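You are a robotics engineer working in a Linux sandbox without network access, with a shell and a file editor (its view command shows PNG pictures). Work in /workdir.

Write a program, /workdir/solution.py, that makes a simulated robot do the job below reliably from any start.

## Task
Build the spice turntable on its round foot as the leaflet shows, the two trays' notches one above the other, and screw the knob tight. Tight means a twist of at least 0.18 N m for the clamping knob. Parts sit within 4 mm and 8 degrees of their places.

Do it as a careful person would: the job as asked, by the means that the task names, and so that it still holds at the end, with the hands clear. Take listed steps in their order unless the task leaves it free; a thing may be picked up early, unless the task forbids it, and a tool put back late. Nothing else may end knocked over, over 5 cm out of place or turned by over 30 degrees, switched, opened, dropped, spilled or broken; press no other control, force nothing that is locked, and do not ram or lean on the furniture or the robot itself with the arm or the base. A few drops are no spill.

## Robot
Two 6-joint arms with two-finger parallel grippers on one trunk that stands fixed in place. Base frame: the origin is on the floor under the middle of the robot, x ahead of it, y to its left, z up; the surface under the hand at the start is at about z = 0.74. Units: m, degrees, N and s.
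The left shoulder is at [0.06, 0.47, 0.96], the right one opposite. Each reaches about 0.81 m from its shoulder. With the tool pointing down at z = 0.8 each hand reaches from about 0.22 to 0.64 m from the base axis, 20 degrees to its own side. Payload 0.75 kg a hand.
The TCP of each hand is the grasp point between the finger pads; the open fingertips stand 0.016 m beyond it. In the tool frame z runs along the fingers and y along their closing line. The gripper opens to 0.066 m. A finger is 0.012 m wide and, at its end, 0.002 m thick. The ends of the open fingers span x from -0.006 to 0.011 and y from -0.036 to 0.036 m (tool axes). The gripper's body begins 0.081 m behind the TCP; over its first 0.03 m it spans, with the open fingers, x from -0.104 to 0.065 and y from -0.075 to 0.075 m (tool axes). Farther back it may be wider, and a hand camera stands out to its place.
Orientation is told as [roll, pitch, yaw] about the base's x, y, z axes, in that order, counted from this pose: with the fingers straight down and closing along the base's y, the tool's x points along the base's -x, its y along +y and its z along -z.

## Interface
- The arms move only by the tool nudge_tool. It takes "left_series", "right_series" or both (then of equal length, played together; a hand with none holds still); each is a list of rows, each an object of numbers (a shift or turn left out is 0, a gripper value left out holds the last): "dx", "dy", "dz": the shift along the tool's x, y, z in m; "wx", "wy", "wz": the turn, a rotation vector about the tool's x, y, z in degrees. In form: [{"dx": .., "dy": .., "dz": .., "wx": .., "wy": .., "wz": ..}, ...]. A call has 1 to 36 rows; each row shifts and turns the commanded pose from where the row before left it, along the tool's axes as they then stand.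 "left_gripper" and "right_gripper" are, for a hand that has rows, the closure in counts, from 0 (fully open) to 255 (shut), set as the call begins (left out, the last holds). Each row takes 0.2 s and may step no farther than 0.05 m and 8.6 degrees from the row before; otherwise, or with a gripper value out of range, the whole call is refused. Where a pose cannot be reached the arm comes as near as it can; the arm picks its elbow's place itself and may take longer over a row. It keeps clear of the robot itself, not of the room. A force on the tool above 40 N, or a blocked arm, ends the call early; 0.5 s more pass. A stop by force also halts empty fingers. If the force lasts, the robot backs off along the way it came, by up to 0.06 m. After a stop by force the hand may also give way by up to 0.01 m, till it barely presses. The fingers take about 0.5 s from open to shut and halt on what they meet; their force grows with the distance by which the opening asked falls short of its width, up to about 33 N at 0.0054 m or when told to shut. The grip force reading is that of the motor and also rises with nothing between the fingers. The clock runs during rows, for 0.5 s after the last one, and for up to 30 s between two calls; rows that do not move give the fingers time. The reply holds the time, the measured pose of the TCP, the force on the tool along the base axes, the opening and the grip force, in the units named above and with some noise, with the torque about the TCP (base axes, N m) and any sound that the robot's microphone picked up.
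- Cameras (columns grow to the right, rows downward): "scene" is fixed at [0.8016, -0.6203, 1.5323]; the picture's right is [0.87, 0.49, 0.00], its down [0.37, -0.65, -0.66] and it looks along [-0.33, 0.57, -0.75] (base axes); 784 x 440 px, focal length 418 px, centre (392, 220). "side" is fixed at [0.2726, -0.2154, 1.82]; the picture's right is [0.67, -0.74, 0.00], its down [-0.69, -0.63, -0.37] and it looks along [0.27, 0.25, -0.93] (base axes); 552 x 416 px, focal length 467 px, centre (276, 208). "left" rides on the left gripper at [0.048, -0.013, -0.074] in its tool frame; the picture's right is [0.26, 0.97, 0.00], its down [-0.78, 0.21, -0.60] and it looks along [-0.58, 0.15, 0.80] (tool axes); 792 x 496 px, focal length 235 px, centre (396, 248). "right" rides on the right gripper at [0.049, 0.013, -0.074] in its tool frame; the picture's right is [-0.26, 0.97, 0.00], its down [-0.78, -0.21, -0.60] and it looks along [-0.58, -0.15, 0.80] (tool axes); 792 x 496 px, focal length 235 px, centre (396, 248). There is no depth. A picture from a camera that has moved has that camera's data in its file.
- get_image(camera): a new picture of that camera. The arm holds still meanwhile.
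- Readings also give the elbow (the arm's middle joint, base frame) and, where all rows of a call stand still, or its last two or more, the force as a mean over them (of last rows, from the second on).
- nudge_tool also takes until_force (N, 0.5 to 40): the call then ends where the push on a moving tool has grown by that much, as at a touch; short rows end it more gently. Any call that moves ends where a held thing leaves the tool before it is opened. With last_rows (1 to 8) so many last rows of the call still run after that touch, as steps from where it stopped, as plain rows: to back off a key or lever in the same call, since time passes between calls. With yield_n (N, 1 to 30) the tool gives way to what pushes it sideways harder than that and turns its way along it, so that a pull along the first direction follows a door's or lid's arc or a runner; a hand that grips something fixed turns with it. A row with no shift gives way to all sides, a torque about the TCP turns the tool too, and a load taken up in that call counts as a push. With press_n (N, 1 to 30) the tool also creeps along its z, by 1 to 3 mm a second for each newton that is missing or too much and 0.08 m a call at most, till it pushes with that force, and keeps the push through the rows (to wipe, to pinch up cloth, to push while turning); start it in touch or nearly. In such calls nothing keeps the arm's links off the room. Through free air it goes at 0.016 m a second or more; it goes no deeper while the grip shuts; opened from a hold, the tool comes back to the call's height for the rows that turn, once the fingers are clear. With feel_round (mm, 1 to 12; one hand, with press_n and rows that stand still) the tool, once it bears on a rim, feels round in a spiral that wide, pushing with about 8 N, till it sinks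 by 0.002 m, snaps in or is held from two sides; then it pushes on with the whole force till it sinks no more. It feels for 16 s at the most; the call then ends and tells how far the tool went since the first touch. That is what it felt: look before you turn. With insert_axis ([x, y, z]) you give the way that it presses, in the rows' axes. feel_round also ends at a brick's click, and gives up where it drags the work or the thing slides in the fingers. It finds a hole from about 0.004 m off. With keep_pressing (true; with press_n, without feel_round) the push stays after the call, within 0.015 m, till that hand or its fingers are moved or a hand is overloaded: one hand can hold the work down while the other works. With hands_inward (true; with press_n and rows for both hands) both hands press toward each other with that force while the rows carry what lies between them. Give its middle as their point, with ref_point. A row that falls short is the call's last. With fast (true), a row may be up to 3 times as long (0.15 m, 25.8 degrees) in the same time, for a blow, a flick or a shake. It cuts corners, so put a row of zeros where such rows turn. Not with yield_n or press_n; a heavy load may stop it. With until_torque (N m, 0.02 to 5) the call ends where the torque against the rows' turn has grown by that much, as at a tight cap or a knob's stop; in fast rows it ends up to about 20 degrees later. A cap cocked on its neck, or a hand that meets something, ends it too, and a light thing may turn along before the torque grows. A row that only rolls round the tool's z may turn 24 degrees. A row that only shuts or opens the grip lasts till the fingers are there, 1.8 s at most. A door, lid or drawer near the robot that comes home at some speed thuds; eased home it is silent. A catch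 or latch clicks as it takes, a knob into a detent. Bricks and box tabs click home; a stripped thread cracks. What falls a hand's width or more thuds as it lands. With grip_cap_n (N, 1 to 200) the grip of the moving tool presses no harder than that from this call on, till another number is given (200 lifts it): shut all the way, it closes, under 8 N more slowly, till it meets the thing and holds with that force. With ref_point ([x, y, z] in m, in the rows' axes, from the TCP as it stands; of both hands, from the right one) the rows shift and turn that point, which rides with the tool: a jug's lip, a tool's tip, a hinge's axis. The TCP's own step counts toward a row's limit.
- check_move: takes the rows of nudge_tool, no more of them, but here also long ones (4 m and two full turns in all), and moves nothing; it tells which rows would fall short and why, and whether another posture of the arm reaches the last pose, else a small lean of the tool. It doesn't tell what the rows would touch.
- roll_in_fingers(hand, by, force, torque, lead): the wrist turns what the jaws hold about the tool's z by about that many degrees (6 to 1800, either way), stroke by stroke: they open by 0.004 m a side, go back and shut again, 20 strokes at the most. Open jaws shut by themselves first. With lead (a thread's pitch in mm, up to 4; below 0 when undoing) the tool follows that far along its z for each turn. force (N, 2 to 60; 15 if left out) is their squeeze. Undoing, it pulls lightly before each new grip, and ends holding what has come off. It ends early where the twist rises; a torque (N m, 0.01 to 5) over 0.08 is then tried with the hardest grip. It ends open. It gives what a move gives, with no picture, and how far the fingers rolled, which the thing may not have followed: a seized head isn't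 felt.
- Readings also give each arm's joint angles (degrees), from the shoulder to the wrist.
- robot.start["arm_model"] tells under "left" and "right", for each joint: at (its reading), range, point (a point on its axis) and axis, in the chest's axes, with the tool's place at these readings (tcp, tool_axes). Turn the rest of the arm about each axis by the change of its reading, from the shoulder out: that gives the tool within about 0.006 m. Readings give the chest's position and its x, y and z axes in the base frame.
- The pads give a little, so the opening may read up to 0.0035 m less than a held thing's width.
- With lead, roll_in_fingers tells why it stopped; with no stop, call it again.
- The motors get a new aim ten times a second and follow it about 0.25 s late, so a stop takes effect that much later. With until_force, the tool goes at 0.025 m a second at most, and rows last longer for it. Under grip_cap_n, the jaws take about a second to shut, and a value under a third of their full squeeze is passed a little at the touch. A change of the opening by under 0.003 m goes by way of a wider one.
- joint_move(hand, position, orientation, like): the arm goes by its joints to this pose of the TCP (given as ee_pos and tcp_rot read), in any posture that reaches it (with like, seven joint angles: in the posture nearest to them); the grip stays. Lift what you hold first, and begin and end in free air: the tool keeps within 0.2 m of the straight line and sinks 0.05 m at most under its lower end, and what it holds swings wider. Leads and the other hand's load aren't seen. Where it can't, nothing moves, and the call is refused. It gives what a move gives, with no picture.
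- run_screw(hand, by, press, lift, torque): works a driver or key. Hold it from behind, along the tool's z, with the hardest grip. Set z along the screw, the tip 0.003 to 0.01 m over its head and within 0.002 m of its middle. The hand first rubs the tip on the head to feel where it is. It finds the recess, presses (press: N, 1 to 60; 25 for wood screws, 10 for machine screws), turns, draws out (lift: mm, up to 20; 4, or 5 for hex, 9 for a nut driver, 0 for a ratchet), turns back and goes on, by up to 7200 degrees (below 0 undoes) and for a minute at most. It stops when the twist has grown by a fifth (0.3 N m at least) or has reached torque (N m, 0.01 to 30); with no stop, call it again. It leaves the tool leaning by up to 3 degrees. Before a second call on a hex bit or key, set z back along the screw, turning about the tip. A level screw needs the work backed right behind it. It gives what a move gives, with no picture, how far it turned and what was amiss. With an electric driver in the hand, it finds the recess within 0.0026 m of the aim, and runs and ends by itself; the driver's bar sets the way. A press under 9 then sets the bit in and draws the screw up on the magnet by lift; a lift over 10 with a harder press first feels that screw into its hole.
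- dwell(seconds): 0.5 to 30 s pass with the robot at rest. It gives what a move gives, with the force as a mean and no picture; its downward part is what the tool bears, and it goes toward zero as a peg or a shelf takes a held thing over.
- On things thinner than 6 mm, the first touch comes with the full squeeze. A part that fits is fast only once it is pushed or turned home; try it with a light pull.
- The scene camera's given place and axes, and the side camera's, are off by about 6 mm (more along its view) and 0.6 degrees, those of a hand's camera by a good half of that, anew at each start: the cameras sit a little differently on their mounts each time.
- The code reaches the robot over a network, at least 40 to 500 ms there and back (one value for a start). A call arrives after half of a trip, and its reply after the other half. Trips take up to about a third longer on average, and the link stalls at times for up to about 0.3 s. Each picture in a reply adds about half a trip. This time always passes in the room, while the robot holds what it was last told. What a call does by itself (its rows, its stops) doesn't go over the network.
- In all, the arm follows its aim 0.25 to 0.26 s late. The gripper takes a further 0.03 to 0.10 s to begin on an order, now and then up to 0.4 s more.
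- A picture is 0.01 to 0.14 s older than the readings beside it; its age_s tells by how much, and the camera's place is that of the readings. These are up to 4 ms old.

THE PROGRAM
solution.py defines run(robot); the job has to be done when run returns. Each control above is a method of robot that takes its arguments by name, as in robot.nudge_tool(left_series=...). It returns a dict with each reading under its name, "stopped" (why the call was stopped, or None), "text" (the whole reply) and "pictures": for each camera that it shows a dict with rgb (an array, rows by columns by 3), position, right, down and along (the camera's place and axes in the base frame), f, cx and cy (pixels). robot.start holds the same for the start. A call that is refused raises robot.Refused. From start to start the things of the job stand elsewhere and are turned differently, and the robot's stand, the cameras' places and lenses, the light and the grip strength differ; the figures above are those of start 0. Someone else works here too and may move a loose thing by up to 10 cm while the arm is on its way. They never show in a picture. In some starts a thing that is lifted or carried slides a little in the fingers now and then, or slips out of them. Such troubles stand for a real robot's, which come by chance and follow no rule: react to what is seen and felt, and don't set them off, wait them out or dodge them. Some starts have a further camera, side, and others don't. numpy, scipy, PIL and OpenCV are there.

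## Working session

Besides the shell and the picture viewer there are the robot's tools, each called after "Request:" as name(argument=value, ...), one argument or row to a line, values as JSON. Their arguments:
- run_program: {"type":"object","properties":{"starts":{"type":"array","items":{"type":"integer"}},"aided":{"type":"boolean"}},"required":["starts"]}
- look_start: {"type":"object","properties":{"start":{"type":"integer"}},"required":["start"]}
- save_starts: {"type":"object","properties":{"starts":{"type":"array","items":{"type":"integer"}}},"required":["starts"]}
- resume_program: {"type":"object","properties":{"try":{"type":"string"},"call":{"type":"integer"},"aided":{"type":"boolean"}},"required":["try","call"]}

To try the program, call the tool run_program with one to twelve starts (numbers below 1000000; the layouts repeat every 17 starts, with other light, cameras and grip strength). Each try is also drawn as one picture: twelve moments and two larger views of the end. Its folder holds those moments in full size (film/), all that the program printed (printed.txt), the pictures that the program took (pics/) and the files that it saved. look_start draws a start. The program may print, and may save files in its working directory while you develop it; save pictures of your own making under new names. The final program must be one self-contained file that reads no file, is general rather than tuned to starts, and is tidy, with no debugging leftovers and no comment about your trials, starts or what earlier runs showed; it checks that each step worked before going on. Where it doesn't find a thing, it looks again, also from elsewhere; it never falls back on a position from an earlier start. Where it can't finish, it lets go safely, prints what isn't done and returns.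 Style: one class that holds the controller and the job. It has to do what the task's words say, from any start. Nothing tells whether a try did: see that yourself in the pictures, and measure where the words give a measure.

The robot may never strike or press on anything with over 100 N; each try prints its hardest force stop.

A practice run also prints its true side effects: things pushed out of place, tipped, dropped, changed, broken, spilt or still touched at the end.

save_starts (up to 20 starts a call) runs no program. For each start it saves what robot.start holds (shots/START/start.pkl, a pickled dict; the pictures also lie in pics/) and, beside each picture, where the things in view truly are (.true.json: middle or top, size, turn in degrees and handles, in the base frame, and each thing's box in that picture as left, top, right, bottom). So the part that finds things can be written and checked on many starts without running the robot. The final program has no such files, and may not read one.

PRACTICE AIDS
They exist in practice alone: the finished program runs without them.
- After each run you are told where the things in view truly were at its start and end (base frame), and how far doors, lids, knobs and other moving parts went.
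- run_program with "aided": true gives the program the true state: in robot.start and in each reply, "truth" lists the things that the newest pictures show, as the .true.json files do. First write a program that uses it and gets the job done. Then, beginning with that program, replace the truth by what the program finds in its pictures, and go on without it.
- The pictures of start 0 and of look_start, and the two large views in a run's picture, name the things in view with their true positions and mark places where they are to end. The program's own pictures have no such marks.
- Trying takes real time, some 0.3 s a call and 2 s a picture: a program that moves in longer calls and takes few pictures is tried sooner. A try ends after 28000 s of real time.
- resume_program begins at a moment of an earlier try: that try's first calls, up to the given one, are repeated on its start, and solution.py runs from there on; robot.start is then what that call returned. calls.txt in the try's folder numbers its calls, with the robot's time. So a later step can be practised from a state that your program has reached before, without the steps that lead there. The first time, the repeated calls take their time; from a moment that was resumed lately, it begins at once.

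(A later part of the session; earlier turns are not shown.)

View /workdir/v/m.jpg

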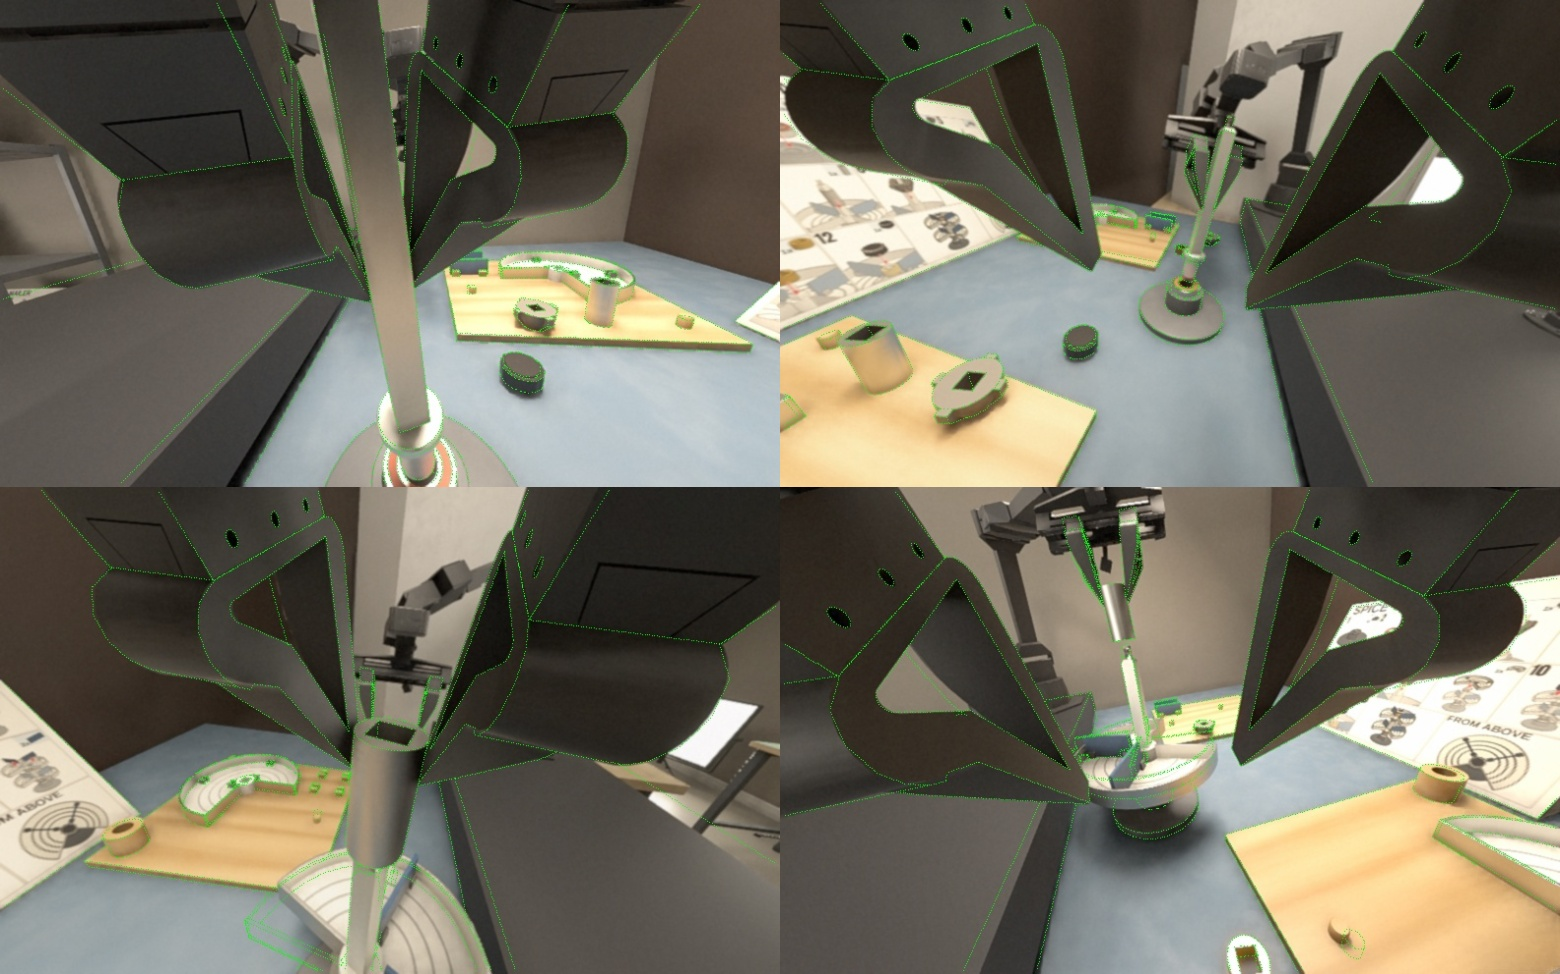

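```bash
cd /workdir && ls && wc -l src/*.py && cat build.sh && cat solution.py
```

```text
build.sh
dev
g
l
m
o
pics
runs
shots
solution.py
src
start0
tools_truth.py
v
   165 src/10_geometry.py
   227 src/20_shapes.py
   117 src/30_image.py
   129 src/32_search.py
    82 src/35_tables.py
   230 src/40_filter.py
    69 src/45_look.py
   194 src/47_find.py
   201 src/50_motion.py
   213 src/60_handling.py
   344 src/70_stack.py
    86 src/80_job.py
  2057 total
#!/bin/bash
cd /workdir; cat src/*.py > dev/core.py
import sys;sys.path.insert(0,'/workdir/dev')
from harness import *
def run(robot): main(robot,most_troubles=5)
```

```bash
cd /workdir && cat src/00* src/10_geometry.py src/20_shapes.py 2>/dev/null
```

```text
"""Builds the spice turntable with two soft arms.

Edge models of the parts are fitted to the camera pictures. One Kalman filter holds the places
of all parts together with the errors of the arms and cameras, so every look also calibrates
the robot. Each step of the leaflet is planned, carried out, looked at and, if need be, redone.
Lengths are in metres and angles in radians, except in the drawings of the parts (millimetres).
"""
from functools import lru_cache, partial
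from itertools import product
from types import SimpleNamespace as Record

import cv2
import numpy as np
from numpy.linalg import norm
from scipy.sparse.csgraph import dijkstra
from scipy.spatial.transform import Rotation

MM, DEG = 1e-3, np.pi / 180
X, Y, Z = np.eye(3)
TABLE, WALL = 0.74, 0.635


# ---------------------------------------------------------------- poses

def unit(vectors):
    return vectors / np.maximum(norm(vectors, axis=-1, keepdims=True), 1e-12)


def shift(offset):
    """The pose (or stack of poses) that shifts by an offset."""
    offset = np.asarray(offset, float)
    pose = np.tile(np.eye(4), offset.shape[:-1] + (1, 1))
    pose[..., :3, 3] = offset
    return pose


def turn(axis, angle=1.0):
    """The pose (or stack of poses) that turns by the rotation vector axis * angle."""
    vector = np.asarray(angle, float)[..., None] * axis
    pose = shift(np.zeros(vector.shape))
    matrices = Rotation.from_rotvec(vector.reshape(-1, 3)).as_matrix()
    pose[..., :3, :3] = matrices.reshape(vector.shape + (3,))
    return pose


def inverse(pose):
    back = np.array(pose)
    back[..., :3, :3] = np.swapaxes(pose[..., :3, :3], -1, -2)
    back[..., :3, 3:] = -back[..., :3, :3] @ pose[..., :3, 3:]
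    return back


def carry(pose, points):
    """Points given in a pose's own axes, in the axes that the pose is given in."""
    if np.ndim(points) == 1:
        return pose[..., :3, :3] @ points + pose[..., :3, 3]
    return points @ np.swapaxes(pose[..., :3, :3], -1, -2) + pose[..., None, :3, 3]


def from_twist(twist):
    return shift(twist[..., :3]) @ turn(twist[..., 3:])


def to_twist(pose):
    return np.concatenate([pose[..., :3, 3], Rotation.from_matrix(pose[..., :3, :3]).as_rotvec()], -1)


def between(start, end, count):
    """Evenly spaced poses on the straight way from one pose to another."""
    return start @ from_twist(np.linspace(0, 1, count)[:, None] * to_twist(inverse(start) @ end))


def effort_of(poses):
    """The steps between poses, counted in brisk rows."""
    steps = to_twist(inverse(poses[:-1]) @ poses[1:])
    return np.maximum(norm(steps[:, :3], axis=1) / 0.03, norm(steps[:, 3:], axis=1) / (6 * DEG))


def wrap(angle, period=2 * np.pi):
    return (angle + period / 2) % period - period / 2


def yaw_of(pose):
    return np.arctan2(pose[..., 1, 0] - pose[..., 0, 1], pose[..., 0, 0] + pose[..., 1, 1])


def tilt_of(pose):
    return np.arccos(np.clip(pose[..., 2, 2], -1, 1))


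def upright(pose):
    return shift(pose[..., :3, 3]) @ turn(Z, yaw_of(pose))


def doubt(across, along, tilt, spin):
    """Standard deviations of a pose, from millimetres across and along its z, and degrees."""
    return np.array([across * MM, across * MM, along * MM, tilt * DEG, tilt * DEG, spin * DEG])


# ---------------------------------------------------------------- the arm

JOINT_AXES = np.array([Z, Y, Y, X, Y, X])
JOINT_STEPS = shift([(0, 0, 0), (0, 0, 0), (0.05955, 0, 0.3), (0.3, 0, 0), (0, 0, 0), (0, 0, 0)])
UPPER_ARM, ELBOW_SET, FOREARM, HAND = np.hypot(0.05955, 0.3), np.arctan2(0.05955, 0.3), 0.3, 0.1997
FLANGE = shift(HAND * X) @ turn(Y, 90 * DEG)
# The range in use keeps clear of the stretched elbow and the straight wrist.
JOINT_LOW = np.array([-100, -70, -68, -160, 7, -168]) * DEG
JOINT_HIGH = np.array([100, 69, 80, 160, 122, 168]) * DEG
JOINT_FRICTION = np.array([0.24, 0.56, 0.44, 0.08, 0.08, 0.24]) * DEG
JOINT_SAG = np.array([0, 3.0, -1.5, 0, 0, 0]) * DEG
JOINT_STIFFNESS = np.array([65, 265, 227, 65, 60, 25])
OPEN = 0.066


def joint_steps(joints):
    return JOINT_STEPS @ turn(JOINT_AXES, joints)


def chain(steps):
    """The poses of a chain's links from the steps between them."""
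    links = np.array(steps)
    for k in range(1, links.shape[-3]):
        links[..., k, :, :] = links[..., k - 1, :, :] @ links[..., k, :, :]
    return links


def tool_pose(joints):
    """The tool of an ideal arm, seen from its shoulder."""
    return chain(joint_steps(joints))[..., 5, :, :] @ FLANGE


def joints_for(pose):
    """The inverse of tool_pose; a pose out of reach gives a stretched elbow."""
    wrist = pose[..., :3, 3] - HAND * pose[..., :3, 2]
    span = np.clip(norm(wrist, axis=-1), 0.02, UPPER_ARM + FOREARM - 1e-9)
    waist = np.arctan2(wrist[..., 1], wrist[..., 0])
    rise = np.arccos((span ** 2 + UPPER_ARM ** 2 - FOREARM ** 2) / (2 * span * UPPER_ARM))
    shoulder = np.arctan2(norm(wrist[..., :2], axis=-1), wrist[..., 2]) - rise - ELBOW_SET
    bend = np.arccos((span ** 2 - UPPER_ARM ** 2 - FOREARM ** 2) / (2 * UPPER_ARM * FOREARM))
    elbow = bend + ELBOW_SET - np.pi / 2
    rest = turn(Y, -shoulder - elbow) @ turn(Z, -waist) @ pose @ inverse(FLANGE)
    return np.stack([waist, shoulder, elbow, np.arctan2(rest[..., 1, 0], -rest[..., 2, 0]),
                     np.arccos(np.clip(rest[..., 0, 0], -1, 1)),
                     np.arctan2(rest[..., 0, 1], rest[..., 0, 2])], -1)


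def strain(joints):
    """0 for an easy posture, growing to about 1 at the end of the range, infinite beyond."""
    room = np.minimum(joints - JOINT_LOW, JOINT_HIGH - joints)
    return np.where(room.min(-1) > 0, np.exp(-np.abs(room) / (10 * DEG)).sum(-1), np.inf)


def give(joints, point, force):
    """How far the command must lead for a point that rides on the tool to push with a force."""
    links = chain(joint_steps(joints))
    levers = carry(tool_pose(joints), point)[..., None, :] - links[..., :3, 3]
    axes = np.einsum("...ijk,ik->...ij", links[..., :3, :3], JOINT_AXES)
    return np.sum(axes * np.cross(levers, force[..., None, :]), -1) / JOINT_STIFFNESS


def sag(joints):
    """How far the joints hang below their command."""
    return norm(carry(tool_pose(joints), -0.1 * Z)[..., :2], axis=-1)[..., None] * JOINT_SAG


# ---------------------------------------------------------------- drawings of the parts (mm)

def circle(radius, z, count=48):
    angles = np.arange(count) * 2 * np.pi / count
    return np.c_[radius * np.cos(angles), radius * np.sin(angles), np.full(count, z)]


def square(half, z, count=48):
    ring = circle(1.0, z, count)
    ring[:, :2] *= half / np.abs(ring[:, :2]).max(1, keepdims=True)
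    return ring


def loft(rings, caps=False, closed=True):
    """The four-cornered faces of a skin stretched over rings of points."""
    rings = np.array(rings, float)
    if caps:
        middles = np.broadcast_to(rings.mean(1, keepdims=True), rings.shape)
        rings = np.concatenate([middles[:1], rings, middles[-1:]])
    low, high = rings[:-1], rings[1:]
    faces = np.stack([low, np.roll(low, -1, 1), np.roll(high, -1, 1), high], 2)
    return (faces if closed else faces[:, :-1]).reshape(-1, 4, 3)


def lathe(profile, count=48):
    return loft([circle(radius, z, count) for radius, z in profile])


def three_quarters(profile):
    return loft([circle(radius, z, 96)[:73] for radius, z in profile], closed=False)


def sleeve(profile):
    """A turned body with the square hole that fits the pole."""
    outside = [circle(radius, z) for radius, z in profile]
    return loft(outside + [square(8.4, profile[-1][1]), square(8.4, 0), outside[0]])


def box(x0, x1, y0, y1, z0, z1):
    return loft([[(x0, y0, z), (x1, y0, z), (x1, y1, z), (x0, y1, z)] for z in (z0, z1)], caps=True)


def make_shape(solids, marks=(), rings=(), boxes=(), notch=False):
    """Faces and edges for seeing a thing, rings (r0, r1, z0, z1) and boxes for keeping clear of it."""
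    faces, ends, sides = [], [], []
    for number, quads in enumerate([*solids, *marks]):
        normals = np.cross(quads[:, 2] - quads[:, 0], quads[:, 3] - quads[:, 1])
        if np.sum(normals * (quads.mean(1) - quads.mean((0, 1)))) < 0:
            quads, normals = quads[:, ::-1], -normals
        real = norm(normals, axis=1) > 1e-6
        quads, normals, edges = quads[real], unit(normals[real]), {}
        if number < len(solids):
            faces.append(quads)
        for quad, keys, normal in zip(quads, np.round(quads * 1e4 + 0.123).tolist(), normals):
            for k in range(4):
                if keys[k - 1] != keys[k]:
                    key = frozenset((tuple(keys[k - 1]), tuple(keys[k])))
                    edges.setdefault(key, [quad[[k - 1, k]]]).append(normal)
        for line, *around in edges.values():
            if len(around) == 1 or around[0] @ around[1] < 0.99999:
                ends.append(line)
                sides.append([around[0], around[-1]])
    ends, faces = np.array(ends) * MM, np.concatenate(faces) * MM
    cuts = np.ceil(norm(ends[:, 1] - ends[:, 0], axis=1) / 0.0123).astype(int)
    which, piece = np.repeat(np.arange(len(ends)), cuts), np.concatenate([np.arange(n) for n in cuts])
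    step, sides = (ends[which, 1] - ends[which, 0]) / cuts[which, None], np.array(sides)[which]
    bend = np.sum(sides[:, 0] * sides[:, 1], 1)
    normals = unit(np.cross(faces[:, 2] - faces[:, 0], faces[:, 3] - faces[:, 1]))
    middle = (faces.min((0, 1)) + faces.max((0, 1))) / 2
    start = ends[which, 0] + piece[:, None] * step
    return Record(start=start, step=step, sides=sides, sharp=bend < 0.8, mark=bend > 0.99999, faces=faces,
                  normals=normals, levels=np.einsum("ijk,ik->ij", faces, normals).min(1), middle=middle,
                  radius=norm(faces - middle, axis=2).max(), height=faces[..., 2].max(),
                  breadth=norm((faces - middle)[..., :2], axis=2).max(), points=thin_out(start, 90), notch=notch,
                  rings=np.reshape(rings, (-1, 2, 2)) * MM, boxes=np.reshape(boxes, (-1, 3, 2)) * MM)


def thin_out(points, count):
    """So many of the points, lying far apart."""
    gaps, chosen = norm(points - points.mean(0), axis=1) + 1, []
    for _ in range(min(count, len(points))):
        chosen.append(points[gaps.argmax()])
        gaps = np.minimum(gaps, norm(points - chosen[-1], axis=1))
    return np.array(chosen)


def finger_y(z, outer):
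    """How far a finger's inner (0) or outer (1) face lies outside the opening at its tip."""
    return 7.75 * (15.6 - z) / 75 + outer * np.interp(z, [-42, -30, -20, -3.5, 16], [19, 18.2, 14.7, 9.1, 1.8])


def draw_finger(side):
    def arc(x, z, radius, angles):
        return [(x + radius * np.cos(a * DEG), z + radius * np.sin(a * DEG)) for a in angles]

    def line(a, b, heights):
        return [(np.interp(z, [a[1], b[1]], [a[0], b[0]]), z) for z in heights]

    def ring(points, outer):
        return [(x, side * finger_y(z, outer), z) for x, z in points]

    bulge, heel = (-90, -60, -35, -10, 10, 28, 45), arc(-19.56, -52.4, 6.6, (167, 190, 215, 240, 270))
    back, front, neck = (-1.4, 15.8), (8.4, 15.8), (19.3, -38.8)
    peak, rear, knee = (2.15, -1.8), (-17.6, -55.7), (10.4, -43.3)
    edge = [back, *line(heel[0], back, (-3.5, -20, -30, -42)), *heel, *arc(18.8, -49.9, 9.1, bulge),
            (23.9, -43.7), neck, *line(neck, front, (-30, -20, -3.5)), front]
    window = [peak, peak, *line(rear, peak, (-20, -30, -42)), *[rear] * 5, *arc(18.1, -54, 1.7, bulge),
              knee, knee, *line(knee, peak, (-30, -20)), peak, peak]
    root = [(-19.2, -80), (19.2, -80), (19.2, -59), (-19.2, -59)]
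    hole = lathe([(1.1, 0), (0, 0)], 12)[..., [0, 2, 1]]
    return make_shape([loft([ring(edge, 0), ring(edge, 1), ring(window, 1), ring(window, 0), ring(edge, 0)]),
                       loft([ring(root, 0), ring(root, 1)], caps=True)],
                      [hole + (x, side * finger_y(-62.1, 0), -62.1) for x in (-12.1, 0, 12.1)])


def draw_tray():
    walls = [(15, 105, 0, 2.6, 0, 26), (-2.6, 0, -105, -15, 0, 26)]
    guides = [guide for (a, b), (c, d) in product(((24, 36), (86.4, 98.4)), ((2.9, 6.9), (-6.9, -2.9)))
              for guide in ((c, d, a, b, 4, 14.4), (-b, -a, c, d, 4, 14.4))]
    dish = three_quarters([(12, 0), (105, 0), (105, 26), (102.5, 26), (102.5, 4), (12, 4)])
    return make_shape([dish, sleeve([(17, 0), (17, 24)])] + [box(*block) for block in walls + guides],
                      rings=[(-17, 17, 0, 24), (0, 105, 0, 4), (102.5, 105, 0, 26)], boxes=walls + guides, notch=True)


def draw_board(side):
    blocks = [(-150, 150, -165, 165, 0, 12)]
    blocks += [(side * x + a, side * x + b, c - 115, d - 115, 12, 24) for x, (a, b), (c, d)
               in product((-60, -115), ((3.3, 11), (-11, -3.3)), ((20.2, 35.8), (-35.8, -20.2)))]
    pegs = [(-35, 50, 6.5, 25), (119, 125, 6.5, 25), (28, -125, 6.5, 25)] if side > 0 else \
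        [(35, 50, 6.5, 25), (-15, -120, 6.5, 25), (-120, 130, 19.5, 47)]
    return make_shape([box(*block) for block in blocks] + [lathe([(0, 12), (r, 12), (r, z), (0, z)], 16) + (x, y, 0)
                                                           for x, y, r, z in pegs],
                      boxes=blocks + [(x - r, x + r, y - r, y + r, 12, z) for x, y, r, z in pegs])


def draw_support():
    fin = loft([[(16.1, y, 1.5), (29, y, 16), (29, y, 25.5), (16.1, y, 25.5)] for y in (-4.9, 4.9)], caps=True)
    fins = [carry(turn(Z, k * np.pi / 2), fin) for k in range(4)]
    return make_shape([sleeve([(16.1, 0), (24.1, 16), (24.1, 26)])] + fins, rings=[(-24, 24, 12, 26), (-19, 19, 0, 12)],
                      boxes=[(-29, 29, -5, 5, 12, 25.5), (-5, 5, -29, 29, 12, 25.5)])


def draw_pole():
    return make_shape([lathe([(0, 0), (10, 0), (10, 35), (17, 35), (17, 39), (0, 39)], 32),
                       loft([square(8, 39, 8), square(8, 211, 8), square(5.5, 214.5, 8)], caps=True),
                       lathe([(0, 214.5), (4.8, 214.5), (4.8, 230), (0, 230)], 24)],
                      rings=[(-10, 10, 0, 35), (-17, 17, 35, 39), (-5, 5, 210, 230)], boxes=[(-8, 8, -8, 8, 39, 213)])


def draw_knob():
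    return make_shape([lathe([(0, 0), (10.8, 0), (10.8, 7.8), (20.6, 7.8), (20.6, 21.6), (17.1, 21.6), (17.1, 24), (0, 24)])],
                      rings=[(-20.8, 20.8, 7.8, 24), (-11, 11, 0, 8)])


def draw_foot():
    profile = [(0, 0), (69.6, 0), (69.6, 11.3), (29, 16.2), (29, 46), (22.4, 46), (22.4, 40.2), (10.2, 40.2), (10.2, 15), (0, 15)]
    return make_shape([lathe(profile, 64)], rings=[(-70, 70, 0, 13), (-50, 50, 0, 16), (-29, 29, 0, 46)])


def draw_bearing():
    return make_shape([lathe([(21.4, 0), (21.4, 16), (10.95, 16), (10.95, 0), (21.4, 0)])],
                      [lathe([(19.05, z), (13.4, z)]) for z in (0, 16)], rings=[(-22, 22, 0, 16)])


def draw_spacer(radius, height):
    return make_shape([sleeve([(radius, 0), (radius, height)])], rings=[(-radius, radius, 0, height)])


def draw_divider():
    rings = [[(sx * (40 - cut), sy * (2.5 - cut), z) for sx, sy in ((-1, -1), (1, -1), (1, 1), (-1, 1))]
             for cut, z in ((0, 0), (0, 37), (1, 38))]
    return make_shape([loft(rings, caps=True)], boxes=[(-40, 40, -2.3, 2.3, 0, 38)])


def draw_leaflet():
    sheet = carry(shift(5.6 * Z) @ turn(Y, -60 * DEG), box(0, 297, -210, 210, -2, 0))
    return make_shape([sheet, box(40, 44, -2, 2, 0, 4)],
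                      boxes=[(z / 1.73, 155, -210, 210, z, z + 22) for z in range(0, 260, 22)])


def draw_stand():
    size = (-300, 170, -600, 600, -93, 0)
    return make_shape([box(*size)], boxes=[size])


DRAWINGS = {
    "foot": draw_foot, "bearing": draw_bearing, "pole": draw_pole, "support": draw_support,
    "tray": draw_tray, "knob": draw_knob, "divider": draw_divider,
    "tube": lambda: draw_spacer(14.5, 60), "collar": lambda: draw_spacer(16, 16),
    "left board": lambda: draw_board(1), "right board": lambda: draw_board(-1),
    "leaflet": draw_leaflet, "stand": draw_stand,
    "near finger": lambda: draw_finger(-1), "far finger": lambda: draw_finger(1),
}


@lru_cache(None)
def shape_of(kind):
    return DRAWINGS[kind]()


def box_distance(points, limits):
    out = np.abs(points - limits.mean(1)) - (limits[:, 1] - limits[:, 0]) / 2
    return norm(np.maximum(out, 0), axis=1) + np.minimum(out.max(1), 0)


def distance(shape, points):
    """How far points lie outside a shape. A notch cuts all rings but the first."""
    section = np.c_[np.hypot(points[:, 0], points[:, 1]), points[:, 2]]
    gaps = [box_distance(section, ring) for ring in shape.rings]
    if shape.notch:
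        gaps[1:] = [np.maximum(gap, np.minimum(points[:, 0], -points[:, 1])) for gap in gaps[1:]]
    return np.min(gaps + [box_distance(points, block) for block in shape.boxes], 0)


@lru_cache(None)
def hand_balls(side, opening_mm):
    """Balls (x, y, z, radius) in the tool's axes that cover the fingers, the gripper and its cameras."""
    balls = []
    for z, sign, outer in product((15.8, 12, 8, 3, -2, -8, -15, -22, -30, -39, -50, -62), (-1, 1), (0, 1)):
        back, front = np.interp(z, [-51, 15.8], [-26, -1.4]), np.interp(z, [-50, -39, 15.8], [28, 19.3, 8.4])
        balls += [(x, sign * (opening_mm / 2 + finger_y(z, outer)), z, 0) for x in np.linspace(back, front, 3 + outer)]
    balls += [(x, y, -97, 17) for x, y in product((-16, 14), np.linspace(-60, 60, 7))]
    balls += [(x, y, z, 16) for (x, z), y in product(((-95, -111), (-77, -120), (-55, -128)), (-10, 10))]
    balls += [(51, -13 * side, -79, 17), (36, -13 * side, -92, 16), (0, 0, -130, 38), (0, 0, -165, 36)]
    return np.array(balls) * MM
```

```bash
cd /workdir && cat src/30_image.py src/32_search.py src/35_tables.py
```

```text
# ---------------------------------------------------------------- edges in pictures

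def project(view, points):
    """Pixels and depths of points."""
    local = (points - view.pose[:3, 3]) @ view.pose[:3, :3]
    return local[..., :2] / np.maximum(local[..., 2:], MM) * view.focal + view.centre, local[..., 2]


def in_picture(view, pixels, depth):
    rows, columns = view.image.shape[:2]
    across, down = pixels[..., 0], pixels[..., 1]
    return (depth > 4 * MM) & (across > 3) & (across < columns - 4) & (down > 3) & (down < rows - 4)


def sample(image, pixels):
    """The image's values at an array of pixels with three axes."""
    return cv2.remap(image, pixels.astype(np.float32), None, cv2.INTER_LINEAR, borderMode=cv2.BORDER_REPLICATE)


def hidden(eye, points, blockers):
    """Which points lie behind one of the blockers (shape, pose), seen from the eye."""
    result = np.zeros(len(points), bool)
    far, rays = norm(points - eye, axis=1), unit(points - eye)
    for shape, pose in blockers:
        middle = carry(pose, shape.middle) - eye
        miss = norm(rays * np.clip(rays @ middle, 0, far)[:, None] - middle, axis=1)
        near = np.flatnonzero(~result & (miss < shape.radius))
        if len(near):
            back = inverse(pose)
            own_eye, own = carry(back, eye), carry(back, points[near])
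            front = shape.normals @ own_eye > shape.levels
            corners = shape.faces[front] - own_eye
            walls = unit(np.cross(corners, np.roll(corners, -1, 1))).astype(np.float32)
            hit = own @ shape.normals[front].T < shape.levels[front] - 0.3 * MM
            for k in range(4):
                hit &= (own - own_eye).astype(np.float32) @ walls[:, k].T <= 1e-7
            result[near] = hit.any(1)
    return result


def behind_balls(eye, points, balls):
    rays, offsets = unit(points - eye), balls[:, :3] - eye
    along = np.clip(rays @ offsets.T, 0, None)
    hit = np.sum(offsets ** 2, 1) - along ** 2 < balls[:, 3] ** 2
    return (hit & (along < norm(points - eye, axis=1)[:, None])).any(1)


def showing_edges(shape, eye):
    """The edges that can show to an eye in the shape's axes, and which of all lie on its rim."""
    facing = np.einsum("ijk,ik->ij", shape.sides, unit(eye - shape.start))
    rim = (facing[:, 0] > 0) != (facing[:, 1] > 0)
    return np.flatnonzero(rim | shape.mark | (shape.sharp & (facing.min(1) > 0.08))), rim


def outline(view, shape, pose, blockers, most=420):
    """Points spread along the visible edges of a shape, with the edges' normals in the picture."""
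    eye = view.pose[:3, 3]
    edges, rim = showing_edges(shape, carry(inverse(pose), eye))
    first = project(view, carry(pose, shape.start[edges]))
    last = project(view, carry(pose, shape.start[edges] + shape.step[edges]))
    shown = (in_picture(view, *first) | in_picture(view, *last)) & (np.minimum(first[1], last[1]) > 4 * MM)
    edges, runs = edges[shown], (last[0] - first[0])[shown]
    lengths = norm(runs, axis=1)
    gap, ends = max(2.5, lengths.sum() / most), np.cumsum(lengths)
    marks = np.arange(gap / 2, lengths.sum() - 1e-6, gap)
    which = np.searchsorted(ends, marks)
    part = 1 - (ends[which] - marks) / lengths[which]
    local = shape.start[edges[which]] + part[:, None] * shape.step[edges[which]]
    points = carry(pose, local)
    keep = in_picture(view, *project(view, points)) & ~behind_balls(eye, points, view.balls)
    keep[keep] = ~hidden(eye, points[keep], blockers)
    which = which[keep]
    return Record(local=local[keep], normal=unit(runs[which])[:, ::-1] * (1, -1), rim=rim[edges[which]], gap=gap)


def seek_edges(view, pixels, normals, spread):
    """How far along each normal the likeliest edge lies, and how clear it is (0 to 1)."""
    steps = np.arange(-int(2.5 * spread + 3), int(2.5 * spread + 3) + 1)
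    lines = pixels[:, None] + steps[:, None] * normals[:, None]
    aside = 1.2 * normals[:, None, ::-1] * (1, -1)
    left, middle, right = (sample(view.image, lines + k * aside) for k in (-1, 0, 1))
    profile = (left + middle + right) / 3
    slope = np.sqrt(np.mean((profile[:, 2:] - profile[:, :-2]) ** 2, 2))
    askew = np.sqrt(np.mean((right - left) ** 2, 2))[:, 2:-2]
    before, here, after, steps = slope[:, :-2], slope[:, 1:-1], slope[:, 2:], steps[2:-2]
    clear = here / (2.5 + 0.035 * profile[:, 2:-2].mean(2))
    peaks = (here >= before) & (here > after) & (clear > 0.7) & (askew < here)
    score = peaks * np.sqrt(np.minimum(clear, 8)) * np.exp(-0.5 * (steps / spread) ** 2)
    best = np.arange(len(pixels)), score.argmax(1)
    curve = np.minimum(before[best] - 2 * here[best] + after[best], -1e-6)
    offsets = steps[best[1]] + np.clip(0.5 * (before[best] - after[best]) / curve, -0.5, 0.5)
    return offsets, np.clip(clear[best] / 2, 0, 1) * peaks[best]


def edge_field(view, scale):
    """Where the picture, shrunk by a scale, has edges: their normals with the angle doubled."""
    if scale not in view.fields:
        image = cv2.resize(view.image, None, fx=1 / scale, fy=1 / scale, interpolation=cv2.INTER_AREA)
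        across, down = cv2.Sobel(image, -1, 1, 0) / 4, cv2.Sobel(image, -1, 0, 1) / 4
        xx, yy, xy = (across * across).mean(2), (down * down).mean(2), (across * down).mean(2)
        field = np.dstack([xx - yy, 2 * xy]) / (xx + yy + (5 + 0.07 * image.mean(2)) ** 2)[..., None]
        view.fields[scale] = cv2.GaussianBlur(field, (0, 0), 1.2)
    return view.fields[scale]


def doubled(normals):
    return np.stack([normals[..., 0] ** 2 - normals[..., 1] ** 2, 2 * normals[..., 0] * normals[..., 1]], -1)


def pixel_slopes(view, points):
    """Pixels and depths of points, and how the pixels follow a small twist of the points."""
    pixels, depth = project(view, points)
    axes = view.pose[:3, :3].T
    slopes = (view.focal * axes[:2] - (pixels - view.centre)[..., None] * axes[2]) / depth[:, None, None]
    return pixels, depth, np.concatenate([slopes, np.cross(points[:, None], slopes)], 2)


# ---------------------------------------------------------------- searching pictures for a shape

SIGHTS = thin_out(unit(np.random.default_rng(0).normal(size=(4000, 3))), 150)
CELL = 0.004
GROUND = np.stack(np.meshgrid(np.arange(0.18, 0.95, CELL), np.arange(-0.62, 0.7, CELL), indexing="ij"), 2)
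# The mean and the spread of the small parts' tints.
TINTS = {
    "divider": ((-0.45, -0.1, -0.03), (0.2, 0.16, 0.025)), "pole": ((0.15, 0.36, 0.01), (0.25, 0.1, 0.02)),
    "support": ((-0.1, 0.35, 0.0), (0.22, 0.07, 0.015)), "tube": ((-0.05, 0.5, 0.015), (0.25, 0.3, 0.025)),
    "knob": ((-0.6, 0.28, -0.02), (0.3, 0.08, 0.015)), "bearing": ((0.0, 0.55, -0.05), (0.22, 0.3, 0.022)),
    "collar": ((-0.2, 1.0, 0.2), (0.4, 0.28, 0.07)),
}


@lru_cache(None)
def sketch(kind, sight, count=40):
    """Points on a shape's edges as it shows from one of the sights, then points a little farther along."""
    shape = shape_of(kind)
    eye = shape.middle + 0.7 * SIGHTS[sight]
    edges, rim = showing_edges(shape, eye)
    points, steps = shape.start[edges] + shape.step[edges] / 2, shape.step[edges]
    weights = norm(np.cross(steps, SIGHTS[sight]), axis=1) * (1 + rim[edges]) * ~hidden(eye, points, [(shape, np.eye(4))])
    which = np.searchsorted(np.cumsum(weights), (np.arange(count) + 0.5) / count * weights.sum())
    return np.r_[points[which], points[which] + MM * unit(steps[which])].astype(np.float32)


def tints(view):
    """Each pixel's lightness, warmth and greenness against the table's colour."""
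    pixels, depth = project(view, np.dstack([GROUND, np.full(GROUND.shape[:2], TABLE)]))
    colours = sample(view.image, pixels)[in_picture(view, pixels, depth) & (sample(view.uncovered, pixels) > 0.9)]
    colours = colours[colours[:, 2] > colours[:, 0]]
    table = np.median(colours, 0) if len(colours) > 50 else np.float32([105, 125, 142])
    red, green, blue = np.log((cv2.GaussianBlur(view.image, (0, 0), 1) + 10) / (table + 10)).transpose(2, 0, 1)
    return np.dstack([green, red - blue, green - (red + blue) / 2])


def tint_match(kind, values):
    """How well tints suit a kind of part, from 0 to 1."""
    mean, spread = np.float32(TINTS[kind])
    near = 1 / (1 + np.square(values - mean) @ (1 / 12 / spread ** 2))
    return near * near * near


def likeness(views, kind, poses, blur):
    """How well a shape, at each of the poses, meets unexplained edges to within a blur, and suits the colours."""
    shape = shape_of(kind)
    middles = carry(poses, shape.middle)
    scores, colours, weights = np.zeros((3, len(poses)))
    for view in views:
        pixels, depth = project(view, middles)
        shown = in_picture(view, pixels, depth - 0.02)
        if not shown.any():
            continue
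        scale = 2 ** int(np.clip(np.log2(blur * view.focal / np.median(depth[shown])), 0, 4))
        field = edge_field(view, scale)
        sights = np.argmax(np.einsum("ij,ijk->ik", view.pose[:3, 3] - middles[shown], poses[shown, :3, :3]) @ SIGHTS.T, 1)
        sights, which = np.unique(sights, return_inverse=True)
        local = carry(np.float32(inverse(view.pose) @ poses[shown]), np.array([sketch(kind, s) for s in sights])[which])
        local = local[..., :2] / np.maximum(local[..., 2:], MM) * np.float32(view.focal) + np.float32(view.centre)
        first, second = np.split(local, 2, 1)
        met = np.einsum("ijk,ijk->ij", sample(field, (first + 0.5) / scale - 0.5), -doubled(unit(second - first)))
        weight, score = np.sqrt(view.focal / np.maximum(depth[shown], 0.15) * MM), np.mean(met * sample(view.unexplained, first), 1)
        seen = weight * sample(view.uncovered, first[:, ::3]).mean(1)
        if kind in TINTS:
            inside = sample(view.tints, 0.72 * first[:, ::3] + 0.28 * pixels[shown, None])
            score *= 0.15 + tint_match(kind, inside).mean(1)
            colours[shown] += seen * tint_match(kind, inside.mean(1))
        scores[shown] += weight * score
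        weights[shown] += seen
    return scores / (weights + 1), colours / (weights + 1e-6)


def clutter(view, kind):
    """How many unexplained edges, in colours that suit a kind of thing, lie round each pixel."""
    edges = cv2.magnitude(*cv2.split(edge_field(view, 1))) * view.unexplained
    edges = cv2.GaussianBlur(edges * tint_match(kind, view.tints) if kind in TINTS else edges, (0, 0), 5)
    return np.sqrt(np.clip(edges, 0, 0.2))


def blue(view):
    return np.float32(view.image[..., 2] > view.image[..., 0] + 3)


def wood(view):
    return np.clip((view.image[..., 0] - view.image[..., 2] - 20) / 40, 0, 1)


def over_ground(measure, views, heights):
    """For each cell of the ground, the mean of a measure over the views that show it."""
    total = count = 0
    for view in views:
        pixels, depth = project(view, np.dstack([GROUND, heights + 0.012]))
        shown = in_picture(view, pixels, depth) * sample(view.uncovered, pixels)
        total, count = total + shown * sample(measure(view), pixels), count + shown
    return total / (count + 0.5)


def table_top(views):
    """How well each cell of the ground lies on the blue table and within reach, from 0 to 1."""
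    cells = np.uint8(over_ground(blue, views, np.full(GROUND.shape[:2], TABLE - 0.012)) > 0.45)
    cells = cv2.findNonZero(cv2.erode(cells, np.ones((7, 7))))
    top = np.float32(np.hypot(GROUND[..., 0] - 0.06, np.abs(GROUND[..., 1]) - 0.47) < 0.8)
    if cells is not None:
        top *= cv2.fillConvexPoly(np.zeros_like(top), cv2.convexHull(cells), 1)
    return cv2.GaussianBlur(top, (0, 0), 0.025 / CELL, borderType=cv2.BORDER_CONSTANT) ** 3


def value_at(chart, points):
    """What a chart of the ground holds under points."""
    cells = np.clip(np.rint((points[..., :2] - GROUND[0, 0]) / CELL).astype(int), 0, np.array(chart.shape) - 1)
    return chart[cells[..., 0], cells[..., 1]]


def at_rest(shape, poses, heights):
    """The poses, raised or lowered till the shape touches the ground."""
    points = carry(poses, shape.points)
    return shift(np.outer((value_at(heights, points) - points[..., 2]).max(1), Z)) @ poses


def leaders(shape, poses, scores, apart, count):
    """The best of the poses that lie apart from each other or, for a broad shape, are turned differently."""
    mark = shape.middle + X * shape.breadth / 2 * (shape.breadth > 0.1)
    marks, scores, chosen = carry(poses, mark), scores.copy(), []
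    while len(chosen) < count and np.isfinite(scores.max()):
        chosen.append(scores.argmax())
        scores[norm(marks - marks[chosen[-1]], axis=1) < apart] = -np.inf
    return chosen


# ---------------------------------------------------------------- ways to hold the parts

HAND_WOBBLE = doubt(0.5, 0.5, 0.12, 0.15)
GRIP_PLAY = np.array([1 * MM, 0.4 * MM, 1 * MM, 1.2 * DEG, 2.5 * DEG, 1.5 * DEG])
POLE_PLAY = doubt(0.2, 0.1, 0.7, 3)
TIGHT_TWIST, FIRM_TWIST = 0.22, 0.27
GOOD_MATCH, FAIR_MATCH = 0.58, 0.45
PINCH = np.array([3 * MM, 0, 11 * MM])
POINTING_DOWN = turn(Y, np.pi)

INVENTORY = {"right board": 1, "left board": 1, "leaflet": 1, "tray": 2, "foot": 1, "divider": 4,
             "pole": 1, "support": 2, "tube": 1, "bearing": 1, "collar": 1, "knob": 1}
FURNITURE, LARGE, SMALL = list(INVENTORY)[:3], list(INVENTORY)[3:5], list(INVENTORY)[5:]

# Width between the fingers and heights of the grip (mm), its headings and best lean (degrees),
# how often the part repeats round its axis, and whether it may go in upside down.
PARTS = {
    "foot": Record(width=58, heights=[31], headings=range(0, 360, 15), lean=20, repeats=24, flips=False),
    "bearing": Record(width=44, heights=[13], headings=range(0, 360, 15), lean=15, repeats=24, flips=True),
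    "pole": Record(width=16, heights=[125, 160, 200, 95], headings=range(0, 360, 10), lean=35, repeats=4, flips=False),
    "support": Record(width=48, heights=[20], headings=range(5, 360, 10), lean=30, repeats=4, flips=False),
    "tray": Record(width=34, heights=[14, 19], headings=range(0, 360, 5), lean=30, repeats=1, flips=False),
    "divider": Record(width=5, heights=[22], headings=(0, 180), lean=25, repeats=2, flips=True),
    "tube": Record(width=29, heights=[48, 32], headings=range(5, 360, 10), lean=30, repeats=4, flips=True),
    "collar": Record(width=32, heights=[10, 13], headings=range(5, 360, 10), lean=25, repeats=4, flips=True),
    "knob": Record(width=41, heights=[13, 18], headings=range(0, 360, 15), lean=0, repeats=24, flips=False),
}

# The leaflet's steps after the foot: the part, what carries it, its seat there, how far above the
# seat it first meets the work, and how far it may slide down by itself.
STEPS = [Record(name=name, kind=name.split()[-1], anchor=anchor, seat=seat, entry=entry * MM, drop=drop * MM)
         for name, anchor, seat, entry, drop in (
    ("bearing", "foot", shift(0.04 * Z), 6, 0),
    ("pole", "foot", shift(0.0214 * Z), 35, 0),
    ("lower support", "pole", shift(0.0403 * Z), 190, 40),
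    ("lower tray", "pole", shift(0.0663 * Z), 164, 40),
    ("first divider", "tray", turn(Z, 90 * DEG) @ shift((0.0605, 0, 0.0035)), 24, 0),
    ("second divider", "tray", turn(Z, 180 * DEG) @ shift((0.0605, 0, 0.0035)), 24, 0),
    ("tube", "pole", shift(0.0903 * Z), 140, 40),
    ("upper support", "pole", shift(0.1503 * Z), 80, 20),
    ("upper tray", "pole", shift(0.1763 * Z), 54, 20),
    ("third divider", "tray", turn(Z, 90 * DEG) @ shift((0.0605, 0, 0.0035)), 24, 0),
    ("fourth divider", "tray", turn(Z, 180 * DEG) @ shift((0.0605, 0, 0.0035)), 24, 0),
    ("collar", "pole", shift(0.2003 * Z), 30, 10),
    ("knob", "pole", shift(0.2255 * Z), 5, 0))]
KNOB_HOME = 0.2163
# Places for the foot where both hands reach the top of the pole from straight above.
SITES = shift([(0.305, y, TABLE) for y in (-0.03, 0.03, -0.06, 0.06)])


def cheapest(plans):
    return min((plan for plan in plans if plan and np.isfinite(plan.cost)), key=lambda plan: plan.cost, default=None)


def alike(kind):
    """The poses, in a part's own axes, in which it looks and fits the same."""
    part = PARTS[kind]
    poses = turn(Z, np.arange(part.repeats) * 2 * np.pi / part.repeats)
    return np.r_[poses, poses @ shift(shape_of(kind).height * Z) @ turn(X, np.pi)] if part.flips else poses


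@lru_cache(None)
def grasps_of(kind, side):
    """The tool's poses on a part, before and after shutting, that touch it with the pads alone, and their costs."""
    part, shape = PARTS[kind], shape_of(kind)
    leans = [*range(-60, -20, 15), -20, -10, *range(0, 81, 5)]
    rank, heading, lean = np.array(list(product(range(len(part.heights)), part.headings, leans))).T
    poses = (shift(np.outer(np.take(part.heights, rank), Z * MM)) @ turn(Z, heading * DEG) @ turn(Y, -lean * DEG)
             @ POINTING_DOWN @ shift(-PINCH))
    costs = 0.3 * rank + np.minimum(((lean - part.lean) / 22) ** 2, 1 + np.abs(lean - part.lean) / 30)
    # The square pole turns its flats to the fingers as they shut.
    skew = wrap(heading, 90) * (kind == "pole")
    holds, costs, fits = turn(Z, -skew * DEG) @ poses, costs + np.abs(skew) / 15, np.abs(skew) < 35
    for extra, back, least in ((0, 0, -0.6), (5, 0, 1), (5, 12, 1), (5, 25, 1)):
        balls = hand_balls(side, part.width + extra)
        points = carry(holds @ shift(-back * MM * Z), balls[:, :3])
        gaps = distance(shape, points.reshape(-1, 3)).reshape(len(poses), -1) - balls[:, 3]
        fits &= gaps.min(1) > least * MM
    ways = alike(kind)[::part.repeats, None]
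    return np.concatenate(ways @ poses[fits]), np.concatenate(ways @ holds[fits]), np.tile(costs[fits], len(ways))
```

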